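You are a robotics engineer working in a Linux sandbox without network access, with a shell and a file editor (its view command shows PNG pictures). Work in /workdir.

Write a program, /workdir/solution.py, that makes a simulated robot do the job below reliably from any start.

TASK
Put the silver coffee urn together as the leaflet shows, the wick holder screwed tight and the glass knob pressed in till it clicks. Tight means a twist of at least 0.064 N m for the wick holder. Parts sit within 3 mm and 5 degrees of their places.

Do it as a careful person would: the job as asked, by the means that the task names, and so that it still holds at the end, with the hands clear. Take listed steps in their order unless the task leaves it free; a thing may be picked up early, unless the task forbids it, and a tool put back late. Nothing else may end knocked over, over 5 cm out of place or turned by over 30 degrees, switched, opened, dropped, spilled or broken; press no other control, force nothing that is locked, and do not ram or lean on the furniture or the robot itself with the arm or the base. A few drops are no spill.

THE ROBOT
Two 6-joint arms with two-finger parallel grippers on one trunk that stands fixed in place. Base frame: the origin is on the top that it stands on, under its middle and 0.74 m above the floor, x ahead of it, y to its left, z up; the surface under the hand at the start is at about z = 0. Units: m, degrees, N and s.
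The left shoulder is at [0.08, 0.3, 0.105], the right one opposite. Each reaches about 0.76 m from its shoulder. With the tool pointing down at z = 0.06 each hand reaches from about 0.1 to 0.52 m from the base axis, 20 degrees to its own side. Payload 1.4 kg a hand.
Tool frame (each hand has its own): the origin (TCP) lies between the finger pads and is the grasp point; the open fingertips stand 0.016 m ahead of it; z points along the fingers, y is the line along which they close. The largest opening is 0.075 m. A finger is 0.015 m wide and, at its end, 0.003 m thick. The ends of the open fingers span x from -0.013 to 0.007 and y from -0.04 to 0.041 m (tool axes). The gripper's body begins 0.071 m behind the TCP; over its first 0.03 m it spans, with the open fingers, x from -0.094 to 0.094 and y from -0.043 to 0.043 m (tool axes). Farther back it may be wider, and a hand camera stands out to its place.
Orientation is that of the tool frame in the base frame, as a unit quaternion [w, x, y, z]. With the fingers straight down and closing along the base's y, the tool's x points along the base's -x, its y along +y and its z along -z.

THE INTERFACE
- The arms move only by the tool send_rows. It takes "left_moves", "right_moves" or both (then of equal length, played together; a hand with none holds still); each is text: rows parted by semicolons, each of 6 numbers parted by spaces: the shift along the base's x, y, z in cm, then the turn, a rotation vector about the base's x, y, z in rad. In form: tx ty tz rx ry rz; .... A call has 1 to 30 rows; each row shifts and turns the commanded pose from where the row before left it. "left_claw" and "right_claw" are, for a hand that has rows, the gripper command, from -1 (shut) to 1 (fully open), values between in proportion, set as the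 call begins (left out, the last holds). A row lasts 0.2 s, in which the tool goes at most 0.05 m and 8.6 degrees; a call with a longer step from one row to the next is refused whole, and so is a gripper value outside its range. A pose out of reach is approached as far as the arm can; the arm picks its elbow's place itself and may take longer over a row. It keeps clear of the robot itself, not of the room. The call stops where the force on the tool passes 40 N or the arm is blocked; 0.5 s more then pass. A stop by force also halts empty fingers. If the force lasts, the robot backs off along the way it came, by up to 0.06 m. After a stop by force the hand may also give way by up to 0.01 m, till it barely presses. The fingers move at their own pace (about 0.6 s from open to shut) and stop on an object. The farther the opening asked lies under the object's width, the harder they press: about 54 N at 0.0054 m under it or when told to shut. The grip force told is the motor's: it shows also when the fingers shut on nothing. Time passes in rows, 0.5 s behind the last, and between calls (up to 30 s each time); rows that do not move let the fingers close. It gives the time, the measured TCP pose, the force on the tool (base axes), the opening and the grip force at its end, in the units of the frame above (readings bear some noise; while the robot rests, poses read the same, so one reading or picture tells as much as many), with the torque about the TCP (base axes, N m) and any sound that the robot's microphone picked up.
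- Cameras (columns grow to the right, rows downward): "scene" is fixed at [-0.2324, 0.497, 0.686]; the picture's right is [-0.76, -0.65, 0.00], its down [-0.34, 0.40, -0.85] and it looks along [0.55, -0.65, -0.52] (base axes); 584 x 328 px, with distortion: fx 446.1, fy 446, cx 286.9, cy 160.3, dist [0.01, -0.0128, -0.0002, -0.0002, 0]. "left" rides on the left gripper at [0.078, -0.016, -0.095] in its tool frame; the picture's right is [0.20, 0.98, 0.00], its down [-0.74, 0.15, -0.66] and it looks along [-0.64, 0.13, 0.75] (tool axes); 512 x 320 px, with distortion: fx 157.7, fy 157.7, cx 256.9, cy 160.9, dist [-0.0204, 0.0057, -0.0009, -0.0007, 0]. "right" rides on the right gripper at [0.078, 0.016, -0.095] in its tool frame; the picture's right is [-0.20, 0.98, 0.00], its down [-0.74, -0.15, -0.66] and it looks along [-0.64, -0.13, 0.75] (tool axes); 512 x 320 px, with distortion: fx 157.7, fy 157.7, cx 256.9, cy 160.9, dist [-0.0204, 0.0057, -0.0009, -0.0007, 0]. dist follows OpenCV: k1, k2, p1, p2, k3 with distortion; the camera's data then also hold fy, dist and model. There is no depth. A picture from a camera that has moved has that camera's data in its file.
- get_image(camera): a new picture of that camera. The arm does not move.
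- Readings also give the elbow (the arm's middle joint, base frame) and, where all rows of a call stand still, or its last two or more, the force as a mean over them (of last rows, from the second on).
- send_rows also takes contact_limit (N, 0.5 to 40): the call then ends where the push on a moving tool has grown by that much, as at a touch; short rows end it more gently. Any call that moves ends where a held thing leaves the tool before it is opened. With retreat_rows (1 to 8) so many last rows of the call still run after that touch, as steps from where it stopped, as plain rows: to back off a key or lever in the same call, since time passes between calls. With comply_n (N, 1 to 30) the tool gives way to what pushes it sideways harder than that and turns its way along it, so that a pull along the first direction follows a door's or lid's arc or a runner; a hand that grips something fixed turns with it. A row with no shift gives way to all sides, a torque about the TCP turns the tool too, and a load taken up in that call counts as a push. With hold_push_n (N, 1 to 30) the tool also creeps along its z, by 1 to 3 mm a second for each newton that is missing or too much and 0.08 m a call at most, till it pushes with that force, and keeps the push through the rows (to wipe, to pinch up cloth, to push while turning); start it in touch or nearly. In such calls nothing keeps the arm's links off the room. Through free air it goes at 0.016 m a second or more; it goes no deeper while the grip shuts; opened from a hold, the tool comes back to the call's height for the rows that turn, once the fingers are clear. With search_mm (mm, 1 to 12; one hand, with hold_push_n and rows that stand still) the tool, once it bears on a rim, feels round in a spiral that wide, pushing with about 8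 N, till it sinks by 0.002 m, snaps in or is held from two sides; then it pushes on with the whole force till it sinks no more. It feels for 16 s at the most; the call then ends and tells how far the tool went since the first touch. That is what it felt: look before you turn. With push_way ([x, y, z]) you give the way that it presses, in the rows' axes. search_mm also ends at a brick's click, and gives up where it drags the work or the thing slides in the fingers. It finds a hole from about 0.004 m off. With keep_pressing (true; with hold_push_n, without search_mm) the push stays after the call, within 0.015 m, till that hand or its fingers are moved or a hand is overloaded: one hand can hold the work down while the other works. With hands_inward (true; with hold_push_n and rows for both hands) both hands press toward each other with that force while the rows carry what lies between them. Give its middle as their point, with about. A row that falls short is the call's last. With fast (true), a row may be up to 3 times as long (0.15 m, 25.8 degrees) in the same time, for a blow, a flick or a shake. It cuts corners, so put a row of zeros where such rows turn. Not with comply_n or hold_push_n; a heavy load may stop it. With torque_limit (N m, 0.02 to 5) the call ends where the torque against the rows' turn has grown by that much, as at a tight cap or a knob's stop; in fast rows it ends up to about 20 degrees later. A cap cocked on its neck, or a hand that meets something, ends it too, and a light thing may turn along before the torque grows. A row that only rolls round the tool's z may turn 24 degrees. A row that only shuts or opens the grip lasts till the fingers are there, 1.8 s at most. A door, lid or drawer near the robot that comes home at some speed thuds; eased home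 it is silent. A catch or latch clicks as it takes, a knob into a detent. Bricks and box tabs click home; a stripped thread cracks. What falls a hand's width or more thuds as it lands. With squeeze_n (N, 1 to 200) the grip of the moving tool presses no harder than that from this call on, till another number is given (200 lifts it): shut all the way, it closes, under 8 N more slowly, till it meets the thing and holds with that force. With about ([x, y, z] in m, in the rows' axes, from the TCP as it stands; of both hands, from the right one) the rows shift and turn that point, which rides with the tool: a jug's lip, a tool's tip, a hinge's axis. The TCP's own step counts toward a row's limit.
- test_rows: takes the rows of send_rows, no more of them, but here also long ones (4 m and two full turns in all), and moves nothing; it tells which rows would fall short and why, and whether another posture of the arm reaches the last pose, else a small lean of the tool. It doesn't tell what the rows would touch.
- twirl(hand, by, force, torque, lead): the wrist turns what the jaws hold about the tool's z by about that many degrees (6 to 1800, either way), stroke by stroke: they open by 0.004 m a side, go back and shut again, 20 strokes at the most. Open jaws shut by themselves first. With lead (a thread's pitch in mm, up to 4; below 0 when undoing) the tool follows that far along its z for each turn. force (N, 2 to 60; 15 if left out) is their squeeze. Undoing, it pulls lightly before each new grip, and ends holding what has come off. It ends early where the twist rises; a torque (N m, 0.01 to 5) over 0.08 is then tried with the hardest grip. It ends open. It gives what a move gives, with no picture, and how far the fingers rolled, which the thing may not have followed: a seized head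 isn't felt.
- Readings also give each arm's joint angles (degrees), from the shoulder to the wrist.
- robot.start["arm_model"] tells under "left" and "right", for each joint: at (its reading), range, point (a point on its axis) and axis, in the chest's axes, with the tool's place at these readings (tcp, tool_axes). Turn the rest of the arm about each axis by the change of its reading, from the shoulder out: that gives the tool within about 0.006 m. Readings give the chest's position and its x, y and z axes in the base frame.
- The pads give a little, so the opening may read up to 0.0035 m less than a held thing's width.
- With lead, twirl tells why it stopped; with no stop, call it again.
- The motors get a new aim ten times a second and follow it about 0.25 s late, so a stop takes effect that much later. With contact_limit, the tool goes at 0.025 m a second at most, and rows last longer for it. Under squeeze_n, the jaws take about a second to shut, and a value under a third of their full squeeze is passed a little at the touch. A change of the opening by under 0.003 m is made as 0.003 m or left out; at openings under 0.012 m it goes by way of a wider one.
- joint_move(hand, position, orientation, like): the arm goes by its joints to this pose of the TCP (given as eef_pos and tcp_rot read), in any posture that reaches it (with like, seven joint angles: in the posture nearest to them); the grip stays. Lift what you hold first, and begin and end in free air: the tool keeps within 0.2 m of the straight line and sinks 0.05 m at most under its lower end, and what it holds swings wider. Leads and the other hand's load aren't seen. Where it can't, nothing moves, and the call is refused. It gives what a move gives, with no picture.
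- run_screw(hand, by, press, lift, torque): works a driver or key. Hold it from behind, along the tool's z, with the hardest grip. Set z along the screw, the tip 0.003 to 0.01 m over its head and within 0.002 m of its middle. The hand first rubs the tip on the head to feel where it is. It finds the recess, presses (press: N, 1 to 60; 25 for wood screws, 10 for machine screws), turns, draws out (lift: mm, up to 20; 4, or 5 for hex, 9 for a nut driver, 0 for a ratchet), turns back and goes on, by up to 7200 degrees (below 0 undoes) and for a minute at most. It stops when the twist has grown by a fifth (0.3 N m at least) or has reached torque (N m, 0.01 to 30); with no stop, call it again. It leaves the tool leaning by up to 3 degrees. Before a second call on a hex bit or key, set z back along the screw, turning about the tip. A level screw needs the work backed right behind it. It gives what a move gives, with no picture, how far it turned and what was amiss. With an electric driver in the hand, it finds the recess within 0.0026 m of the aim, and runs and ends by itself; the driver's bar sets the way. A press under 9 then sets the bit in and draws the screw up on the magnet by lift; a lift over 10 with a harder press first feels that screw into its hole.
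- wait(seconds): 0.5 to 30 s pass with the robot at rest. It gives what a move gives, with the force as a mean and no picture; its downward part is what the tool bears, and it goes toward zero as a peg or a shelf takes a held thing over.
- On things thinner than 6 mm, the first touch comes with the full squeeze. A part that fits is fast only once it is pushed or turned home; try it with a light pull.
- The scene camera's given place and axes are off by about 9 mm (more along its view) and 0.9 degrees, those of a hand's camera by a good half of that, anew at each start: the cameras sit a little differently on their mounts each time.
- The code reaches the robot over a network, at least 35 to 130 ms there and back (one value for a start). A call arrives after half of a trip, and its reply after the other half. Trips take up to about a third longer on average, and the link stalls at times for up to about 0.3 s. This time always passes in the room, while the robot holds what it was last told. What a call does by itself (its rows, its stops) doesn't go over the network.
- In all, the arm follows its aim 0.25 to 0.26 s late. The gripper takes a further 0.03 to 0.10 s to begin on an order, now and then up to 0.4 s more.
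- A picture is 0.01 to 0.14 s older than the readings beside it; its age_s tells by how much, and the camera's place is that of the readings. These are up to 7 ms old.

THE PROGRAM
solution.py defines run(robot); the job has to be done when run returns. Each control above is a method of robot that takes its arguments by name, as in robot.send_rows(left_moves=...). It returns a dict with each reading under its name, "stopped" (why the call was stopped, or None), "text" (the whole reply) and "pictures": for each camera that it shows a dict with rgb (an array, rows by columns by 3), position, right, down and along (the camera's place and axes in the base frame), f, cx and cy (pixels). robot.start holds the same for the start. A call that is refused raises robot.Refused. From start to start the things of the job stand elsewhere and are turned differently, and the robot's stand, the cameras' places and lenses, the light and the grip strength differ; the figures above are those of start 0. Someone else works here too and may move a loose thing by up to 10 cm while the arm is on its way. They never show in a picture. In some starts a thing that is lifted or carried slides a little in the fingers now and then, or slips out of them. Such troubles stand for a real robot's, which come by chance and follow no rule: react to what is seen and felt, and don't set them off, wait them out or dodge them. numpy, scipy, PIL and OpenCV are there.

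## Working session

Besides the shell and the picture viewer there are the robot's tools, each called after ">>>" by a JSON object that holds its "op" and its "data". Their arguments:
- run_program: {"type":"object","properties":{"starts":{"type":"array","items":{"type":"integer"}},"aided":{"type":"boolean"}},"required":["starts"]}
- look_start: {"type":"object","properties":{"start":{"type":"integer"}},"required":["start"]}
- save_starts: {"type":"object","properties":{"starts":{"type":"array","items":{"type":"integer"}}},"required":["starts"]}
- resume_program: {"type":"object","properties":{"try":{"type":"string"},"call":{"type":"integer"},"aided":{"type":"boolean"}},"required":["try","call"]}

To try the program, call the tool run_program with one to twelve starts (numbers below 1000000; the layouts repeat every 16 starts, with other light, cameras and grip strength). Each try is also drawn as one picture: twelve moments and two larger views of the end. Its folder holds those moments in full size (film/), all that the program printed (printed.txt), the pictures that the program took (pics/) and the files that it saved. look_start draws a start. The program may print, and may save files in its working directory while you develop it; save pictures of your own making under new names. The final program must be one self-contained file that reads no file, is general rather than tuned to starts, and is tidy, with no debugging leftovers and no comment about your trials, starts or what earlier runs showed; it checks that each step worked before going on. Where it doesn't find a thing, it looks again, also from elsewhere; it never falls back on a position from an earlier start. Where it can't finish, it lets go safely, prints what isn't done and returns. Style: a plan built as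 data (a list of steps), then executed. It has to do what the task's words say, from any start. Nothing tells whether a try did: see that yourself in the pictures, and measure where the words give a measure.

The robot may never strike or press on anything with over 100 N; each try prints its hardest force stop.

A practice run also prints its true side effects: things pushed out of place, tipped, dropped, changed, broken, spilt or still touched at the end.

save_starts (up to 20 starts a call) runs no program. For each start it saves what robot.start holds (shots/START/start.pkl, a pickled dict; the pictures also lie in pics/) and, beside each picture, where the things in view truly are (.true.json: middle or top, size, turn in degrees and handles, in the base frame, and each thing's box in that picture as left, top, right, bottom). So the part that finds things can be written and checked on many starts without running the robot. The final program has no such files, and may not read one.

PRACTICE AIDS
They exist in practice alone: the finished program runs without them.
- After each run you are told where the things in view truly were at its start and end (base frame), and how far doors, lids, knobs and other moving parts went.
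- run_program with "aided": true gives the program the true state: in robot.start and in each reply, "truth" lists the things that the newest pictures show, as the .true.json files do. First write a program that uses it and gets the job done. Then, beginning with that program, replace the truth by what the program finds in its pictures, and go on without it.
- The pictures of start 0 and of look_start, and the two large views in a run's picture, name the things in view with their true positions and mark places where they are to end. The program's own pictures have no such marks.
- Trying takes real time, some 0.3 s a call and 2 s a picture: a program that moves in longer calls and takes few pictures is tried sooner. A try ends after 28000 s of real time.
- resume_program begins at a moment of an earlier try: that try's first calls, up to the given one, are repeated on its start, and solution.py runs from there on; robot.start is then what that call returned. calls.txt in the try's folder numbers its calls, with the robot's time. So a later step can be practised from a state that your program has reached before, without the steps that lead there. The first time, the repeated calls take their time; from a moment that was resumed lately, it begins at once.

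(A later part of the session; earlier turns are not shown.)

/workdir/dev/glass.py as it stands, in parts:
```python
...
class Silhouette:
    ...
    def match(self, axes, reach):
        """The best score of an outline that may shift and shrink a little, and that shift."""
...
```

```bash
cd /workdir && cat > h5.py <<'EOF'
import re,glob,sys,numpy as np,collections
for k in sys.argv[1:]:
  for f in sorted(glob.glob(f'runs/{k}_*/log.txt')):
    out=[]
    for l in open(f):
        m=re.match(r'\[(\d+) \d+s\] held (\w+)[ a-z]* score ([\d.]+).* moved \[([^]]*)\] \[([^]]*)\]',l)
        if m and m[2]!='knob':
            d=np.array(re.findall(r'-?[\d.]+',m[4]),float); r=np.array(re.findall(r'-?[\d.]+',m[5]),float)
            if np.linalg.norm(d)>2.5 or np.abs(r).max()>4: out.append(f'{m[1]} {m[2][:4]} {m[3]} ({d[0]:.0f},{d[1]:.0f},{d[2]:.0f}) r({r[0]:.0f},{r[1]:.0f})')
        m=re.match(r'\[(\d+) \d+s\] LEFT (\w+)[ a-z]* \[([^]]*)\] (.*)',l)
        if m and (m[3].strip()!='0. 0. 0.' or abs(float(m[4]))>3): out.append(f'L {m[2][:4]} {m[4]}')
    if out: print(f[5:-8],' | '.join(out)[:420])
EOF
python3 h5.py 025 026
```

```text
025_start80 L wick 6.1 | L wick 6.7 | L wick 6.7 | L wick 6.7 | L wick 6.9 | L wick 7.1 | L wick 7.2 | L wick 6.3 | L wick 6.3 | L wick 6.6 | L wick 7.1 | L wick 2.1 | 402 pot 0.37 (-3,-0,1) r(0,-2)
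025_start83 L wick 5.3 | L wick 5.3 | L wick 4.8 | L wick 5.2 | 175 wick 0.51 (1,-0,-0) r(0,5) | L wick 5.3 | L wick 0.4 | 297 stan 0.46 (-2,-1,0) r(2,-2) | 370 pot 0.51 (-3,-1,1) r(1,-2) | 477 bask 0.47 (-2,-1,2) r(-0,-1)
025_start85 243 stan 0.42 (-5,-1,2) r(1,-4) | 256 stan 0.47 (2,-1,-1) r(-1,4)
025_start86 314 pot 0.31 (-3,1,1) r(-1,-2) | 332 pot 0.44 (4,-2,-2) r(2,4) | 334 pot 0.52 (-3,1,1) r(-1,-2)
025_start89 236 stan 0.36 (-5,1,3) r(-0,-4) | 307 stan 0.40 (4,2,-2) r(-1,5) | 348 pot 0.25 (-4,0,1) r(-0,-1) | 380 pot 0.39 (-4,0,1) r(0,-1)
025_start90 112 burn 0.59 (0,-0,1) r(0,5) | 261 stan 0.50 (-4,-0,1) r(-1,-2) | 408 pot 0.45 (-2,-3,1) r(1,-1) | 412 pot 0.53 (4,2,7) r(-1,3)
025_start92 237 stan 0.42 (-4,-2,1) r(2,-3) | 299 pot 0.43 (-3,-0,1) r(0,-2)
025_start93 284 stan 0.34 (2,2,-2) r(-0,3) | 313 stan 0.40 (-2,2,2) r(-2,-1) | 351 pot 0.33 (-2,2,0) r(-0,-1) | 380 pot 0.44 (4,-0,-1) r(-0,3)
026_start100 338 pot 0.34 (-3,-1,0) r(1,-1) | L knob -5.1
026_start102 L wick 6.6 | L wick 6.4 | L wick 6.4 | L wick 6.7 | L wick 1.8 | 352 pot 0.38 (-3,-1,0) r(1,-1)
026_start103 136 burn 0.46 (-2,-0,5) r(-0,-3) | 178 burn 0.59 (-1,1,4) r(0,1) | 416 burn 0.46 (-1,-1,3) r(1,1) | 717 stan 0.56 (-2,1,-0) r(-0,0) | 747 stan 0.42 (4,1,-1) r(-1,4) | 786 pot 0.34 (-3,0,1) r(-0,-1) | 805 pot 0.50 (4,-1,-1) r(1,3) | L knob -4.8
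026_start104 268 stan 0.68 (-2,-1,1) r(0,0) | 321 pot 0.36 (-4,1,1) r(-1,-2) | L knob -4.6
026_start106 L wick 5.1 | L wick 5.1 | L wick 5.2 | L wick 5.5 | L wick -0.5 | 381 pot 0.32 (-4,-0,1) r(0,-2) | 385 pot 0.43 (3,0,-1) r(-1,3) | L knob -5.3
026_start107 267 stan 0.67 (-2,-1,1) r(0,0) | 336 pot 0.40 (-3,-1,0) r(1,-1) | L knob -4.8
026_start108 L wick 5.4 | L wick 6.0 | L wick 6.2 | L wick 6.4 | L wick 2.0 | 335 pot 0.39 (-3,-0,1) r(0,-2) | 369 pot 0.43 (3,-0,2) r(1,2) | L knob -6.4
026_start109 411 pot 0.39 (-5,-1,2) r(1,-4) | L knob -5.7
026_start110 116 burn 0.63 (-2,0,3) r(-0,-2) | 305 stan 0.43 (-6,-0,2) r(-0,-5) | 314 stan 0.58 (3,-1,-2) r(0,4) | 347 pot 0.43 (-3,-1,1) r(0,-2) | 510 bask 0.20 (4,0,-1) r(-1,9) | L bask 15.0 | 522 bask 0.18 (-7,1,3) r(-1,-20) | L bask 14.9 | L bask 15.2 | 541 bask 0.18 (4,1,-2) r(-2,9) | L bask 15.0 | L bask 14.8 | 561 bask 0.17 (5,1,-3) r(1,16) | L bask 14.8 | 572 bask 0.18 (5,1,-2) r(-0,16) | L bask 14.5 | L bask 15.0 | 594 b
026_start111 154 wick 0.50 (0,0,-0) r(0,5) | L knob -3.1
026_start97 372 stan 0.45 (3,-0,-1) r(0,4) | 411 pot 0.42 (-5,-1,2) r(1,-4) | L spre 19.5 | L spre -1.1 | L knob -5.1
026_start98 110 burn 0.52 (-1,0,3) r(0,0) | L wick 5.5 | L wick 6.2 | L wick 6.5 | L wick 6.4 | L wick 6.3 | L wick 1.8 | 307 stan 0.39 (-4,1,0) r(-1,-3) | L knob -7.9
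```

```bash
cd /workdir && wc -l dev/*.py && cat mk.sh
```

```text
   232 dev/atlas.py
   168 dev/calib.py
    24 dev/e1.py
    30 dev/e2.py
    28 dev/e3.py
    21 dev/e4.py
    18 dev/e5.py
    45 dev/explore_base.py
   108 dev/fit.py
    74 dev/glass.py
    21 dev/grip.py
   212 dev/hand.py
    89 dev/hand0.py
    85 dev/harness.py
    13 dev/head.py
   581 dev/job.py
   231 dev/job0.py
   157 dev/kin.py
   198 dev/plan.py
    86 dev/scan.py
   201 dev/scene.py
   151 dev/shapes.py
     9 dev/x1.py
    16 dev/x2.py
    17 dev/x3.py
    12 dev/x4.py
    23 dev/x5.py
    43 dev/x6.py
    21 dev/x7.py
    16 dev/x8.py
  2930 total
#!/bin/bash
# usage: mk.sh [-f] extra... -> solution.py ; -f = final (drops #LOG lines and the dev harness)
cd /workdir/dev; CORE="head kin calib grip shapes fit scan glass hand scene plan job"
if [ "$1" = "-f" ]; then for m in $CORE; do grep -v -e '#DEV$' -e '#LOG$' $m.py; done > /workdir/solution.py
else for m in $CORE harness "$@"; do grep -v '#DEV$' $m.py; done > /workdir/solution.py; fi
python3 -m py_compile /workdir/solution.py
```

```bash
cd /workdir && cat dev/job.py
```

```text
from plan import *  #DEV

# ------------------------------------------------------------------ the job
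PLAN = [
    ("survey", "table"),
    ("place", "burner"),
    ("place", "wick holder"),
    ("screw", "wick holder"),
    ("place", "stand"),
    ("place", "pot"),
    ("place", "stem"),
    ("place", "basket"),
    ("place", "spreader"),
    ("place", "lid"),
    ("place", "knob"),
    ("press", "knob"),
    ("leave", "urn"),
]
Seat = namedtuple("Seat", "base height entry hover")
# The part that gives a seat its place. Then, in mm: the seat's height over that part's foot, the lift from the seat
# at which the close fit begins, and the lift at which the part is brought over the seat.
SEATS = {
    "burner": Seat("plinth", 8, 6, 25),
    "wick holder": Seat("burner", 25.3, 5, 24),
    "stand": Seat("plinth", 8, 6, 63),
    "pot": Seat("stand", 55.7, 5, 24),
    "stem": Seat("pot", 5.5, 9, 102),
    "basket": Seat("pot", 45.5, 49, 68),
    "spreader": Seat("pot", 77.8, 17, 36),
    "lid": Seat("pot", 82.7, 5, 31),
    "knob": Seat("lid", 28, 5, 24),
}
THREAD, THREAD_PITCH, TIGHT, ROLL_FRICTION = 720, 0.002, 0.064, 0.065
PROBES = [np.zeros(3)] + [radius * rot("z", angle)[0] for radius, count in ((0.0014, 6), (0.0027, 8)) for angle in np.arange(count) * 360 / count]
# Tool poses about an arm's base: degrees inward, radius, height, then turn, pitch and roll of the tool.
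SWEEP = [(-33, 0.36, 0.165, 0, 18), (0, 0.30, 0.155, 0, 6), (-20, 0.29, 0.16, 20, 8), (-25, 0.20, 0.165, 10, 3),
         (0, 0.18, 0.165, 0, 3), (25, 0.18, 0.165, 0, 3),
         (50, 0.19, 0.165, -5, 3), (55, 0.29, 0.16, -15, 8), (28, 0.30, 0.16, 0, 8), (28, 0.30, 0.20, -25, 25), (50, 0.32, 0.22, -45, 35, 10),
         (55, 0.26, 0.26, -35, 42, -20), (30, 0.24, 0.28, -10, 42, -25), (5, 0.23, 0.25, 25, 35, -10), (-15, 0.26, 0.22, 40, 35, 15),
         (-5, 0.32, 0.2, 25, 50, 30), (10, 0.31, 0.28, 0, 55, 10), (35, 0.34, 0.2, -15, 55, -15), (20, 0.26, 0.18, 10, 25, 20)]
OUTER_SWEEP = [(-65, 0.29, 0.16, 20, 8), (-45, 0.2, 0.165, 0, 3), (-40, 0.29, 0.16, -10, 8)]
PARKING = [(-20, 0.2, 0.17, 0, 5), (-45, 0.22, 0.17, 0, 5), (45, 0.22, 0.17, 0, 5), (-60, 0.22, 0.17, 0, 5)]
# Turn and pitch of the tool for a close look at a part, and for a look at the knob's silhouette.
CLOSE_LOOKS, LOW_LOOKS = [(-40, 15), (40, 15)], [(-70, 50), (-25, 50), (25, 50), (70, 50), (30, 0)]
IN_HAND = np.array([0.001, 0.001, 0.001, 0.03, 0.04, 0.03])
IN_SEAT = np.array([0.001, 0.001, 0.0005, 0.003, 0.003, 0.003])
FINGERTIP = np.array([0.004, 0.0, 0.016])
SET_DOWN, SERVES, UPRIGHT = 0.025, 0.56, 25
ATTEMPTS = 6


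class Job:
    def __init__(self, robot):
        self.link, self.scene = Link(robot), Scene()
        self.hands, self.built, self.places = list(self.link.hands.values()), ["plinth"], []
        self.busy, self.attempt, self.doubt, self.turned = self.hands[0], 0, False, 0

    # -- getting about

    def go(self, hand, joints, width=None):
        for stop in route(self.scene, hand, joints, max(width or 0, hand.width)):
            hand.follow(hand.arc(hand.joints, stop), width=width)

    def move(self, hand, goal):
        """Straight to a pose, the last of the way slowly."""
        gap = pose_gap(hand.tool, goal)[:3]
        if np.linalg.norm(gap) > 0.03:
            hand.steer(frame(None, 0.01 * unit(gap)) @ goal)
        return hand.glide(goal)

    def park(self, hand):
        for place in PARKING:
            joints = hand.solve(hand.polar(*place))
            if joints is not None and self.scene.gaps(hand, [joints], hand.width).min() > 0.04:
                if np.abs(joints - hand.joints).max() > 2:
                    self.go(hand, joints)
                return

    def engage(self, hand):
        """Leaves the room to one hand."""
        for other in self.hands:
            if other is not hand:
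                self.park(other)
        self.busy = hand

    def hands_for(self, name):
        """The hands, first the one that is nearer to a part and can also get to the urn."""
        urn = self.scene.poses["plinth"]
        part = self.scene.poses.get(name, urn)
        return sorted(self.hands, key=lambda hand: (hand.distance(urn) > SERVES, hand.distance(part)))

    def back_off(self, hand):
        """Straight up until the hand and its load are clear, or as far as the arm can."""
        start, goal = hand.tool, None
        for height in np.arange(0.02, 0.13, 0.005):
            joints = hand.solve(lifted(start, height))
            if joints is None:
                break
            goal = lifted(start, height)
            if self.scene.gaps(hand, [joints], hand.width, carried(hand)).min() > LEEWAY:
                break
        if goal is not None:
            hand.steer(goal)

    # -- looking

    def sweep(self, hand):
        """Views of the table from all over an arm's reach, a little different at each attempt."""
        inward, views = -SIDE[hand.name] * hand.bearing(hand.tool[:3, 3]), []
        hand.follow(hand.arc(hand.joints, hand.solve(hand.polar(inward, 0.28, 0.16, 0, 6), -5)), width=WIDEST)
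        for place in OUTER_SWEEP * int(inward < -45) + SWEEP:
            hand.follow(hand.arc(hand.joints, hand.solve(hand.polar(place[0] + 3 * self.attempt, *place[1:]), -5)))
            views.append(hand.look())
        hand.follow(hand.arc(hand.joints, hand.solve(hand.polar(*PARKING[0]), -5)))
        return views

    def survey(self, _):
        """Calibrates the arms and their cameras, and finds all the parts."""
        views = [view for hand in self.hands for view in self.sweep(hand)]
        self.take_stock(views, calibrate([hand.model for hand in self.hands], views))
        note_survey(self, views)  #LOG
        for name in BY_SIZE:
            if name not in self.scene.poses:
                self.find(name)

    def take_stock(self, views, landmarks):
        scene, tiles = Scene(landmarks), tiles_over(views, *WORK_AREA)
        plinth = scene.search("plinth", views, tiles, (-0.008, -0.003, 0.003, 0.008))
        if not plinth:
            raise Trouble("the plinth is not to be seen")
        self.scene, scene.table = scene, plinth.pose[2, 3]
        scene.put("plinth", plinth.pose)
        for name in BY_SIZE:
            fit = scene.search(name, views, tiles, [scene.table + BOARD] + [scene.table] * (name in TINTS))
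            if fit:
                scene.put(name, fit.pose)
        self.places = [pose[:3, 3] for pose in scene.poses.values() if slant(pose) < 4 and abs(pose[2, 3] - scene.table - BOARD) < 0.0035]

    def find(self, name):
        """Looks for a lost part, from near the place where it was last seen and then from everywhere."""
        scene, views = self.scene, []
        last = scene.poses.get(name, scene.poses["plinth"])
        for hand in sorted(self.hands, key=lambda hand: hand.distance(last)):
            self.engage(hand)
            stops = [hand.solve(hand.polar(place[0] + 3 * self.attempt, *place[1:])) for place in SWEEP + OUTER_SWEEP[1:]]
            stops = [joints for joints in stops if joints is not None and scene.gaps(hand, [joints], WIDEST).min() > 0.03]
            stops.sort(key=lambda joints: np.linalg.norm(hand.pose_at(joints)[:3, 3] - last[:3, 3]))
            for count, joints in enumerate(stops, 1):
                self.go(hand, joints, WIDEST)
                views.append(hand.look())
                if count in (5, len(stops)):
                    fit = scene.search_round(name, views, last[:3, 3], 0.05 + 0.02 * len(views))
                    if fit and (fit.score > PLAIN or count == len(stops)):
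                        return scene.put(name, fit.pose)
        raise Trouble(f"the {name} is not to be seen")

    def views_of(self, hand, name, wishes, width, aims):
        views = []
        self.engage(hand)
        for joints in stations(self.scene, hand, name, wishes, width, np.array(aims)):
            with suppress(NoWay):
                self.go(hand, joints, width)
                views.append(hand.look())
        return views

    def close_views(self, hand, name):
        aims = [(0.04 + 0.5 * SHAPES[name].radius + farther) * UP for farther in (0, 0.012, 0.025, 0.05, 0.08)]
        views = self.views_of(hand, name, CLOSE_LOOKS, opening(GRIPS[name][0]) if name in GRIPS else WIDEST, aims)
        self.watch([other for other in self.scene.poses if other != name and other not in self.built], views)
        return views

    def watch(self, names, views):
        """Follows loose parts that have been moved, as far as the views show them."""
        scene = self.scene
        for name in names:
            middle = middle_of(name, scene.poses[name])
            near = best_views(views, middle, 2, 0.3)
            if near and scene.refit(name, scene.poses[name], near, 3 * KNOWN).score < 0.25:
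                fit = scene.search_round(name, views, middle, 0.11, fallen=False)
                if fit and fit.score > PLAIN:
                    note("WATCH", name, middle * 1000, middle_of(name, fit.pose) * 1000, round(fit.score, 2))  #LOG
                    scene.put(name, fit.pose)

    def measure(self, name, views):
        """Fits a part near where it is believed to be; tells how well it fits."""
        scene, pose = self.scene, self.scene.poses[name]
        fit = scene.fit(name, variants(name, pose), views)
        if name in SEATS and self.from_home(name, pose) < 0.02:
            home = self.home(name)
            guess = frame(levelled(pose, home[:3, 2])[:3, :3], home[:3, 3])
            seated = scene.refit(name, guess, views, IN_SEAT)
            note("   free %.2f tilt %.1f, seated %.2f" % (fit.score, slant(fit.pose), seated.score))  #LOG
            fit = seated if seated.score > max(fit.score - 0.04, CONVINCING) else fit
        if name in FOLD:
            fit.pose = fit_turn(SHAPES[name], fit.pose, views, range(0, FOLD[name], 3))
        note_fit(self, "inspect", name, fit, views, pose)  #LOG
        if fit.score > CONVINCING:
            scene.put(name, fit.pose)
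        return fit.score

    def locate(self, name, hand=None):
        """Takes a close look at a part, wherever it has got to; returns the hand that did."""
        scene = self.scene
        scene.refuted[name] = []
        for _ in range(5):
            before = middle_of(name, scene.poses[name])
            looker = hand or min(self.hands_for(name), key=lambda hand: hand.distance(scene.poses[name]) > SERVES)
            views = self.close_views(looker, name)
            score = self.measure(name, views)
            other = scene.search_round(name, views, before, 0.12) if score < 0.45 else None
            if other and other.score > max(score + 0.08, 0.38):
                scene.put(name, other.pose)
            elif score <= CONVINCING:
                scene.refuted[name].append(before)
                self.find(name)
            elif np.linalg.norm(middle_of(name, scene.poses[name]) - before) < 0.015:
                return looker
        raise Trouble(f"the {name} can't be made out")

    def study(self, hand, name):
        """Sees from its silhouettes how the knob lies; tells whether that is beyond doubt."""
        aims = [hand.model.mount[:3, 3] + distance * rot("y", -20)[:, 2] for distance in (0.06, 0.07, 0.085, 0.1, 0.13, 0.16)]
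        views = self.views_of(hand, name, LOW_LOOKS, WIDEST, aims)
        if len(views) < 3:
            return False
        pose, lead = knob_rest(GlassFit(self.scene.poses[name], views, LOOSE))
        fit = GlassFit(pose, views, LOOSE)
        note_knob(self, views, fit.pose, fit.score, lead)  #LOG
        if fit.score < CONVINCING:
            raise Trouble(f"the {name} is not where it was")
        self.scene.put(name, fit.pose)
        return lead > 0.006

    def check_hold(self, hand, view):
        """Sees how the part now lies in the fingers."""
        name, shape, screens = hand.held, SHAPES[hand.held], self.scene.screens(hand.held)
        if not hand.holds:
            raise Trouble(f"the {name} has slipped out")
        if in_sight(shape, hand.hold, view, hand.model.mount, screens):
            pad = frame(None, (0, 0, hand.grip.depth / 1000))
            slides = [(0, 0), (0, 0.002), (0, 0.004), (0, 0.007), (-4, 0), (4, 0), (-9, 0), (9, 0), (-16, 0), (16, 0)]
            fits = [fit_shape(shape, pad @ frame(rot("y", angle), way * UP) @ inverse(pad) @ hand.hold, [view], IN_HAND, screens, held=True)
                    for angle, way in slides if angle == 0 or not shape.glass]
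            fit = max(fits, key=lambda fit: fit.score - 0.04 * (fit is not fits[0]))
            note_fit(self, "held", name, fit, [view], hand.hold)  #LOG
            if fit.score > (0.25 if fit is fits[0] else 0.33):
                hand.hold = fit.pose

    def resight(self, hand, target):
        """Corrects the hold and the place of the urn from a picture taken with the next part in hand; returns the new target."""
        scene, base, view = self.scene, SEATS[hand.held].base, hand.look()
        self.check_hold(hand, view)
        screens = scene.screens(base) + [(SHAPES[hand.held], view.tool @ hand.hold)]
        fit = Fit(SHAPES[base], scene.poses[base], [view], KNOWN, screens)
        note_fit(self, "base", base, fit, [view], scene.poses[base])  #LOG
        if fit.score < 0.25:
            raise Trouble(f"the {base} is not where it was")
        self.shift(self.built, middle_of(base, fit.pose) - middle_of(base, scene.poses[base]))
        return frame(target[:3, :3], self.goal(hand.held)[:3, 3])

    def shift(self, names, way):
        for name in names:
            self.scene.put(name, frame(None, way) @ self.scene.poses[name])

    # -- the seats

    def home(self, name):
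        return self.scene.poses[SEATS[name].base] @ frame(None, SEATS[name].height / 1000 * UP)

    def from_home(self, name, pose):
        return np.linalg.norm(middle_of(name, pose) - middle_of(name, self.home(name)))

    def goal(self, name):
        """The upright pose from which a part, lifted, is right at the mouth of its seat."""
        entry = SEATS[name].entry / 1000
        return lifted(levelled(self.home(name) @ frame(None, entry * UP)), -entry)

    def seat_targets(self, name):
        return [(0, self.goal(name) @ frame(rot("z", turn))) for turn in range(0, 360, 90 if name == "pot" else 10)]

    def seated(self, name):
        pose, home = self.scene.poses[name], self.home(name)
        gap = middle_of(name, pose) - middle_of(name, home)
        note_seat(self, name, SEATS[name].base, gap, slant(pose, home))  #LOG
        return np.linalg.norm(gap[:2]) < 0.004 and -0.008 < gap[2] < 0.0035 and slant(pose, home) < 3 + 0.1 / SHAPES[name].radius

    # -- handling

    def spots_for(self, hand, name):
        user = hand if hand.distance(self.scene.poses["plinth"]) < SERVES else self.hands_for("plinth")[0]
        return free_spots(self.scene, self.places, name, user)

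    def grasp_for(self, hand, name, direct):
        """The best grasp for putting a part in directly, or else for setting it down in a better way; or None."""
        scene, tilt = self.scene, slant(self.scene.poses[name])
        if direct:
            return best_grasp(scene, hand, name, True, lambda hold: self.seat_targets(name), SEATS[name].hover / 1000)
        spots = self.spots_for(hand, name)
        return best_grasp(scene, hand, name, False, lambda hold: spot_targets(hand, name, hold, spots, max(tilt - 20, 15)), SET_DOWN)

    def choose(self, name, ready, moved=False):
        """The hand and the grasp for a part, and whether they will put it in directly."""
        ways = product(self.hands_for(name), (True, False) if ready else (False,))
        for hand, direct in sorted(ways, key=lambda way: moved and not way[1]):
            grasp = self.grasp_for(hand, name, direct)
            if grasp:
                return hand, grasp, direct
        raise Trouble(f"there is no way to take the {name}")

    def close_on(self, hand, name, grasp):
        scene, shape, pose = self.scene, SHAPES[name], self.scene.poses[name]
        self.go(hand, hand.reach(approach(pose, grasp, HOVER)), opening(grasp.grip))
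        hand.glide(approach(pose, grasp, 0.02))
        view = hand.look()
        if in_sight(shape, pose, view, view.pose, scene.screens(name)):
            fit = scene.refit(name, pose, [view], KNOWN)
            note_fit(self, "hover", name, fit, [view], pose)  #LOG
            if fit.score < 0.25:
                raise Trouble(f"the {name} is not where it was")
            scene.put(name, fit.pose)
        if np.linalg.norm(hand.settle(approach(scene.poses[name], grasp, 0), 0.0008, 3)) > 0.005:
            raise Trouble(f"the fingers don't get to the {name}")
        self.pinch(hand, name, grasp.grip, grasp.grip.squeeze)

    def pinch(self, hand, name, grip, squeeze):
        hand.grip = grip
        hand.jaws(0.0, squeeze_n=squeeze)
        if not hand.holds:
            raise Trouble(f"the fingers have missed the {name}")

    def take(self, hand, name, grasp):
        note("grasp", name, hand.name, grasp.grip.span, "pitch", grasp.pitch, hand.solve(approach(self.scene.poses[name], grasp, 0)))  #LOG
        self.close_on(hand, name, grasp)
        hand.held, hand.hold = name, inverse(hand.tool) @ self.scene.poses.pop(name)
        hand.hold[1, 3] = inverse(grasp_pose(grasp))[1, 3]
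        self.built, self.link.sounds, self.turned = [other for other in self.built if other != name], "", 0
        self.back_off(hand)
        self.check_hold(hand, hand.look())

    def carry(self, hand, targets, rise):
        """Brings the held part over the most convenient of the targets, and returns that one."""
        price, target = best_placing(self.scene, hand, hand.grip, hand.hold, targets, rise, strict=False)
        if target is None:
            raise Trouble(f"the {hand.name} hand can't set the {hand.held} down")
        note("placing", hand.held, round(price, 2), "tilt %.0f" % slant(target), target[:3, 3] * 1000, hand.solve(target @ inverse(hand.hold)))  #LOG
        self.go(hand, hand.reach(lifted(target, rise) @ inverse(hand.hold)))
        return target

    def descend(self, hand, goal, lift, entry=0.0):
        """Lowers the hand from a lift over the goal until its load is borne; returns the lift that is left."""
        firm = 0.003 + 0.02 * MASS.get(hand.held, 0)
        while lift > -0.012 - firm:
            lift -= 0.005 if lift > entry - 0.004 or lift < 0.004 else min(0.014, lift + 0.001)
            borne = -hand.glide(lifted(goal, lift))[2] > firm
            note_gap(hand, goal)  #LOG
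            if borne:
                break
        return hand.tool[2, 3] - goal[2, 3]

    def insert(self, hand, target):
        """Lowers the held part into its seat, and feels round for the seat if the part stands on a rim."""
        name = hand.held
        entry = SEATS[name].entry / 1000
        for offset in PROBES:
            self.move(hand, lifted(target, entry + 0.004) @ inverse(hand.hold))
            target = self.resight(hand, target)
            goal = frame(None, offset) @ target @ inverse(hand.hold)
            hand.settle(lifted(goal, entry + 0.003), 0.0005)
            note_gap(hand, goal)  #LOG
            left = self.descend(hand, goal, entry + 0.003, entry)
            note("LEFT", name, offset * 1000, round(left * 1000, 1))  #LOG
            if left < min(0.55 * entry, 0.005):
                return
        raise Trouble(f"the {name} doesn't go into its seat")

    def let_go(self, hand):
        hand.ease()
        self.scene.put(hand.held, hand.tool @ hand.hold)
        hand.held, hand.trim = None, np.zeros(6)
        hand.jaws(opening(hand.grip, 0.009))
        self.back_off(hand)

    def set_aside(self, hand):
        """Sets the held part down on a free spot, as upright as the hold allows."""
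        targets = spot_targets(hand, hand.held, hand.hold, self.spots_for(hand, hand.held), 180)
        goal = self.carry(hand, targets, SET_DOWN) @ inverse(hand.hold)
        hand.settle(lifted(goal, 0.012), 0.001, 3)
        self.descend(hand, goal, 0.012)
        self.let_go(hand)

    def fetch(self, name):
        """Takes a part so that it can be put in; returns the hand, or None if the part is home already."""
        hand, moves = None, 0
        for _ in range(8):
            looker = self.locate(name, hand)
            if self.seated(name):
                return None
            sure = not SHAPES[name].glass or self.from_home(name, self.scene.poses[name]) > 0.03 and (self.study(looker, name) or moves > 1)
            hand, grasp, direct = self.choose(name, sure and slant(self.scene.poses[name]) < UPRIGHT, moves > 0)
            if hand is looker:
                self.take(hand, name, grasp)
                if direct:
                    return hand
                self.set_aside(hand)
                moves += 1
        raise Trouble(f"the {name} can't be taken the right way")

    def check_seat(self, hand, name):
        if self.measure(name, self.close_views(hand, name)) <= CONVINCING or not self.seated(name):
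            raise Trouble(f"the {name} doesn't sit right")

    # -- the steps

    def place(self, name):
        """Puts a part into its seat, unless it is seen to be there."""
        hand = self.fetch(name)
        if hand:
            target = self.carry(hand, self.seat_targets(name), SEATS[name].hover / 1000)
            self.insert(hand, self.resight(hand, target))
            self.let_go(hand)
            self.check_seat(hand, name)
        self.built += [name] * (name not in self.built)

    def screw(self, name):
        """Turns the part on, stroke by stroke. A push gives the loose burner the friction to take the twist."""
        if self.attempt:
            self.place(name)
        scene, hand, grip = self.scene, self.busy, GRIPS[name][0]
        axis, width = frame(rot("z", hand.bearing(scene.poses[name][:3, 3])), self.goal(name)[:3, 3]), opening(grip, 0.01)

        def tool(angle, turned, height=0.0):
            return lifted(axis, height - THREAD_PITCH * min(turned, THREAD) / 360) @ grasp_pose(Grasp(grip, angle, 0, 1))

        def free(angle):
            joints = hand.solve(tool(angle, THREAD))
            return (strain(scene, hand, tool(angle, THREAD, 0.03), tool(angle, THREAD), width, self.built) < np.inf
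                    and hand.allows(joints, joints + hand.leaning(joints, 22)))

        angles = max((list(run) for clear, run in groupby(range(80, -81, -10), free) if clear), key=len, default=[0])
        start, end = angles[0], angles[-1]
        if start - end < 30:
            raise Trouble(f"the {hand.name} hand has no room to turn the {name}")
        self.go(hand, hand.reach(tool(start, self.turned, 0.03)), width)
        for _ in range((THREAD + 900) // (start - end)):
            hand.settle(tool(start, self.turned), 0.001, 3)
            self.pinch(hand, name, grip, 200)
            twist = self.stroke(hand, tool, start, end)
            hand.ease()
            hand.jaws(width)
            if twist > 2 * TIGHT:
                print(f"the {name} is tight: {twist:.2f} N m after {self.turned} degrees")
                scene.put(name, lifted(axis, -THREAD_PITCH * THREAD / 360))
                return self.back_off(hand)
            hand.follow([hand.reach(tool(angle, self.turned)) for angle in np.linspace(end, start, (start - end) // 7 + 2)[1:]])
        raise Trouble(f"the {name} doesn't get tight")

    def stroke(self, hand, tool, start, end):
        """One turn of the wrist under a push that grows toward the thread's end; returns the twist that has lasted."""
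        push = 6 if self.turned < THREAD - 150 else min(16 + max(self.turned - THREAD - 200, 0) / 60, 28)
        offset, twists = hand.motors - hand.reach(tool(start, self.turned)), [0] * 4
        hand.send([hand.motors + hand.leaning(hand.motors, push * share) for share in (0.25, 0.5, 0.75, 1)])
        stride = 20 if push > 6 else start - end
        for angle in range(start, end, -stride):
            turn = min(stride, angle - end)
            path = [hand.reach(tool(angle - part, self.turned + part)) + offset for part in np.linspace(0, turn, turn // 6 + 2)[1:]]
            hand.send([motors + hand.leaning(motors, push) for motors in path])
            self.turned += turn
            twists.append(hand.twist - ROLL_FRICTION)
            if sorted(twists[-4:])[1] > 2 * TIGHT:
                break
        note("stroke", self.turned, push, np.round(twists[4:], 2).tolist())  #LOG
        return sorted(twists[-4:])[1]

    def press(self, name):
        """Pushes the knob till it clicks. A knob that twice fails to is taken off and put on anew."""
        if self.attempt and not self.link.clicked:
            if self.attempt % 2 == 0:
                self.locate(name)
                hand, grasp, _ = self.choose(name, False)
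                self.take(hand, name, grasp)
                self.set_aside(hand)
            self.place(name)
        hand = self.busy
        if not self.link.clicked:
            self.push(hand, name)
            hand.ease()
            self.back_off(hand)
        self.check_seat(hand, name)

    def push(self, hand, name):
        """Pushes on a part's top with shut fingers, ever harder, until it clicks."""
        top = apply(self.goal(name), SHAPES[name].height * UP)
        options = [((pitch / 20)**2, frame(tool_axes(hand.bearing(top), pitch), top) @ frame(None, -FINGERTIP)) for pitch in range(10, 60, 5)]
        goal = cheapest(options, lambda tool: strain(self.scene, hand, lifted(tool, SET_DOWN), tool, 0.0, [name]))[1]
        if goal is None:
            raise Trouble(f"the {hand.name} hand can't get at the top of the {name}")
        self.go(hand, hand.reach(lifted(goal, SET_DOWN)), 0.0)
        hand.settle(lifted(goal, 0.005), 0.0007)
        left = self.descend(hand, goal, 0.005)
        note("TOUCH", round(left * 1000, 1), hand.joints, 180 - slant(goal))  #LOG
        if abs(left) > 0.005:
            raise Trouble(f"the fingers have missed the {name}")
        motors = hand.motors.copy()
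        for force in range(4, 38, 3):
            hand.send([motors + hand.leaning(motors, force - less) for less in (1.5, 0)])
            note("N", force); note_gap(hand, goal)  #LOG
            if self.link.clicked:
                return print(f"the {name} has clicked in at about {force} N")
            if np.linalg.norm(pose_gap(hand.tool, goal)[:2]) > 0.006:
                break
        raise Trouble(f"the {name} doesn't click")

    def leave(self, _):
        for hand in self.hands:
            self.park(hand)

    # -- troubles

    def note_fall(self, hand):
        """Guesses where a part that has slipped out is: in its seat if it was over it, else under the hand."""
        name, pose = hand.held, hand.tool @ hand.hold
        spot = np.r_[middle_of(name, pose)[:2], self.scene.table + BOARD]
        if np.linalg.norm((spot - self.home(name)[:3, 3])[:2]) < 0.025:
            self.scene.put(name, frame(levelled(pose)[:3, :3], self.home(name)[:3, 3]))
        else:
            self.scene.put(name, SHAPES[name].laid((levelled(pose) if slant(pose) < 45 else pose)[:3, :3], spot))
        hand.held, hand.trim = None, np.zeros(6)

    def free_hands(self):
        """Gets the hands out of whatever they are in; what one still holds is set down."""
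        for hand in self.hands:
            if hand.held and not hand.holds:
                self.note_fall(hand)
            if self.scene.gaps(hand, [hand.joints], hand.width, carried(hand)).min() < LEEWAY:
                hand.ease()
                if not hand.held and hand.width > 0.002:
                    hand.jaws(hand.width + 0.008)
                self.back_off(hand)
            if hand.held:
                self.doubt = True
                self.set_aside(hand)

    def review(self):
        """Looks whether the urn is still where and as it was left."""
        before = middle_of("plinth", self.scene.poses["plinth"])
        self.locate("plinth")
        self.shift(self.built[1:], middle_of("plinth", self.scene.poses["plinth"]) - before)
        if self.built[-1] not in ("plinth", "wick holder"):
            self.place(self.built[-1])

    def perform(self, action, name):
        """Tries a step, and tries it again after a trouble; tells whether it is done."""
        for self.attempt in range(ATTEMPTS):
            try:
                if self.attempt:
                    self.free_hands()
                if self.doubt:
                    self.doubt = False
                    self.review()
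                getattr(self, action)(name)
                return True
            except Trouble as trouble:
                print(f"{action} the {name}: {trouble}")
                note("TROUBLE", action, name, trouble); peek(name); checkpoint(self, "trouble")  #LOG
        return False

    def give_up(self, steps):
        try:
            self.free_hands()
            self.leave("urn")
        except Trouble as trouble:
            print(trouble)
        print("not done:", ", ".join(f"{action} the {name}" for action, name in steps))


def run(robot):
    job = Job(robot)
    for k, step in enumerate(PLAN):
        if not job.perform(*step):
            return job.give_up(PLAN[k:])
    print("the urn is put together")
```

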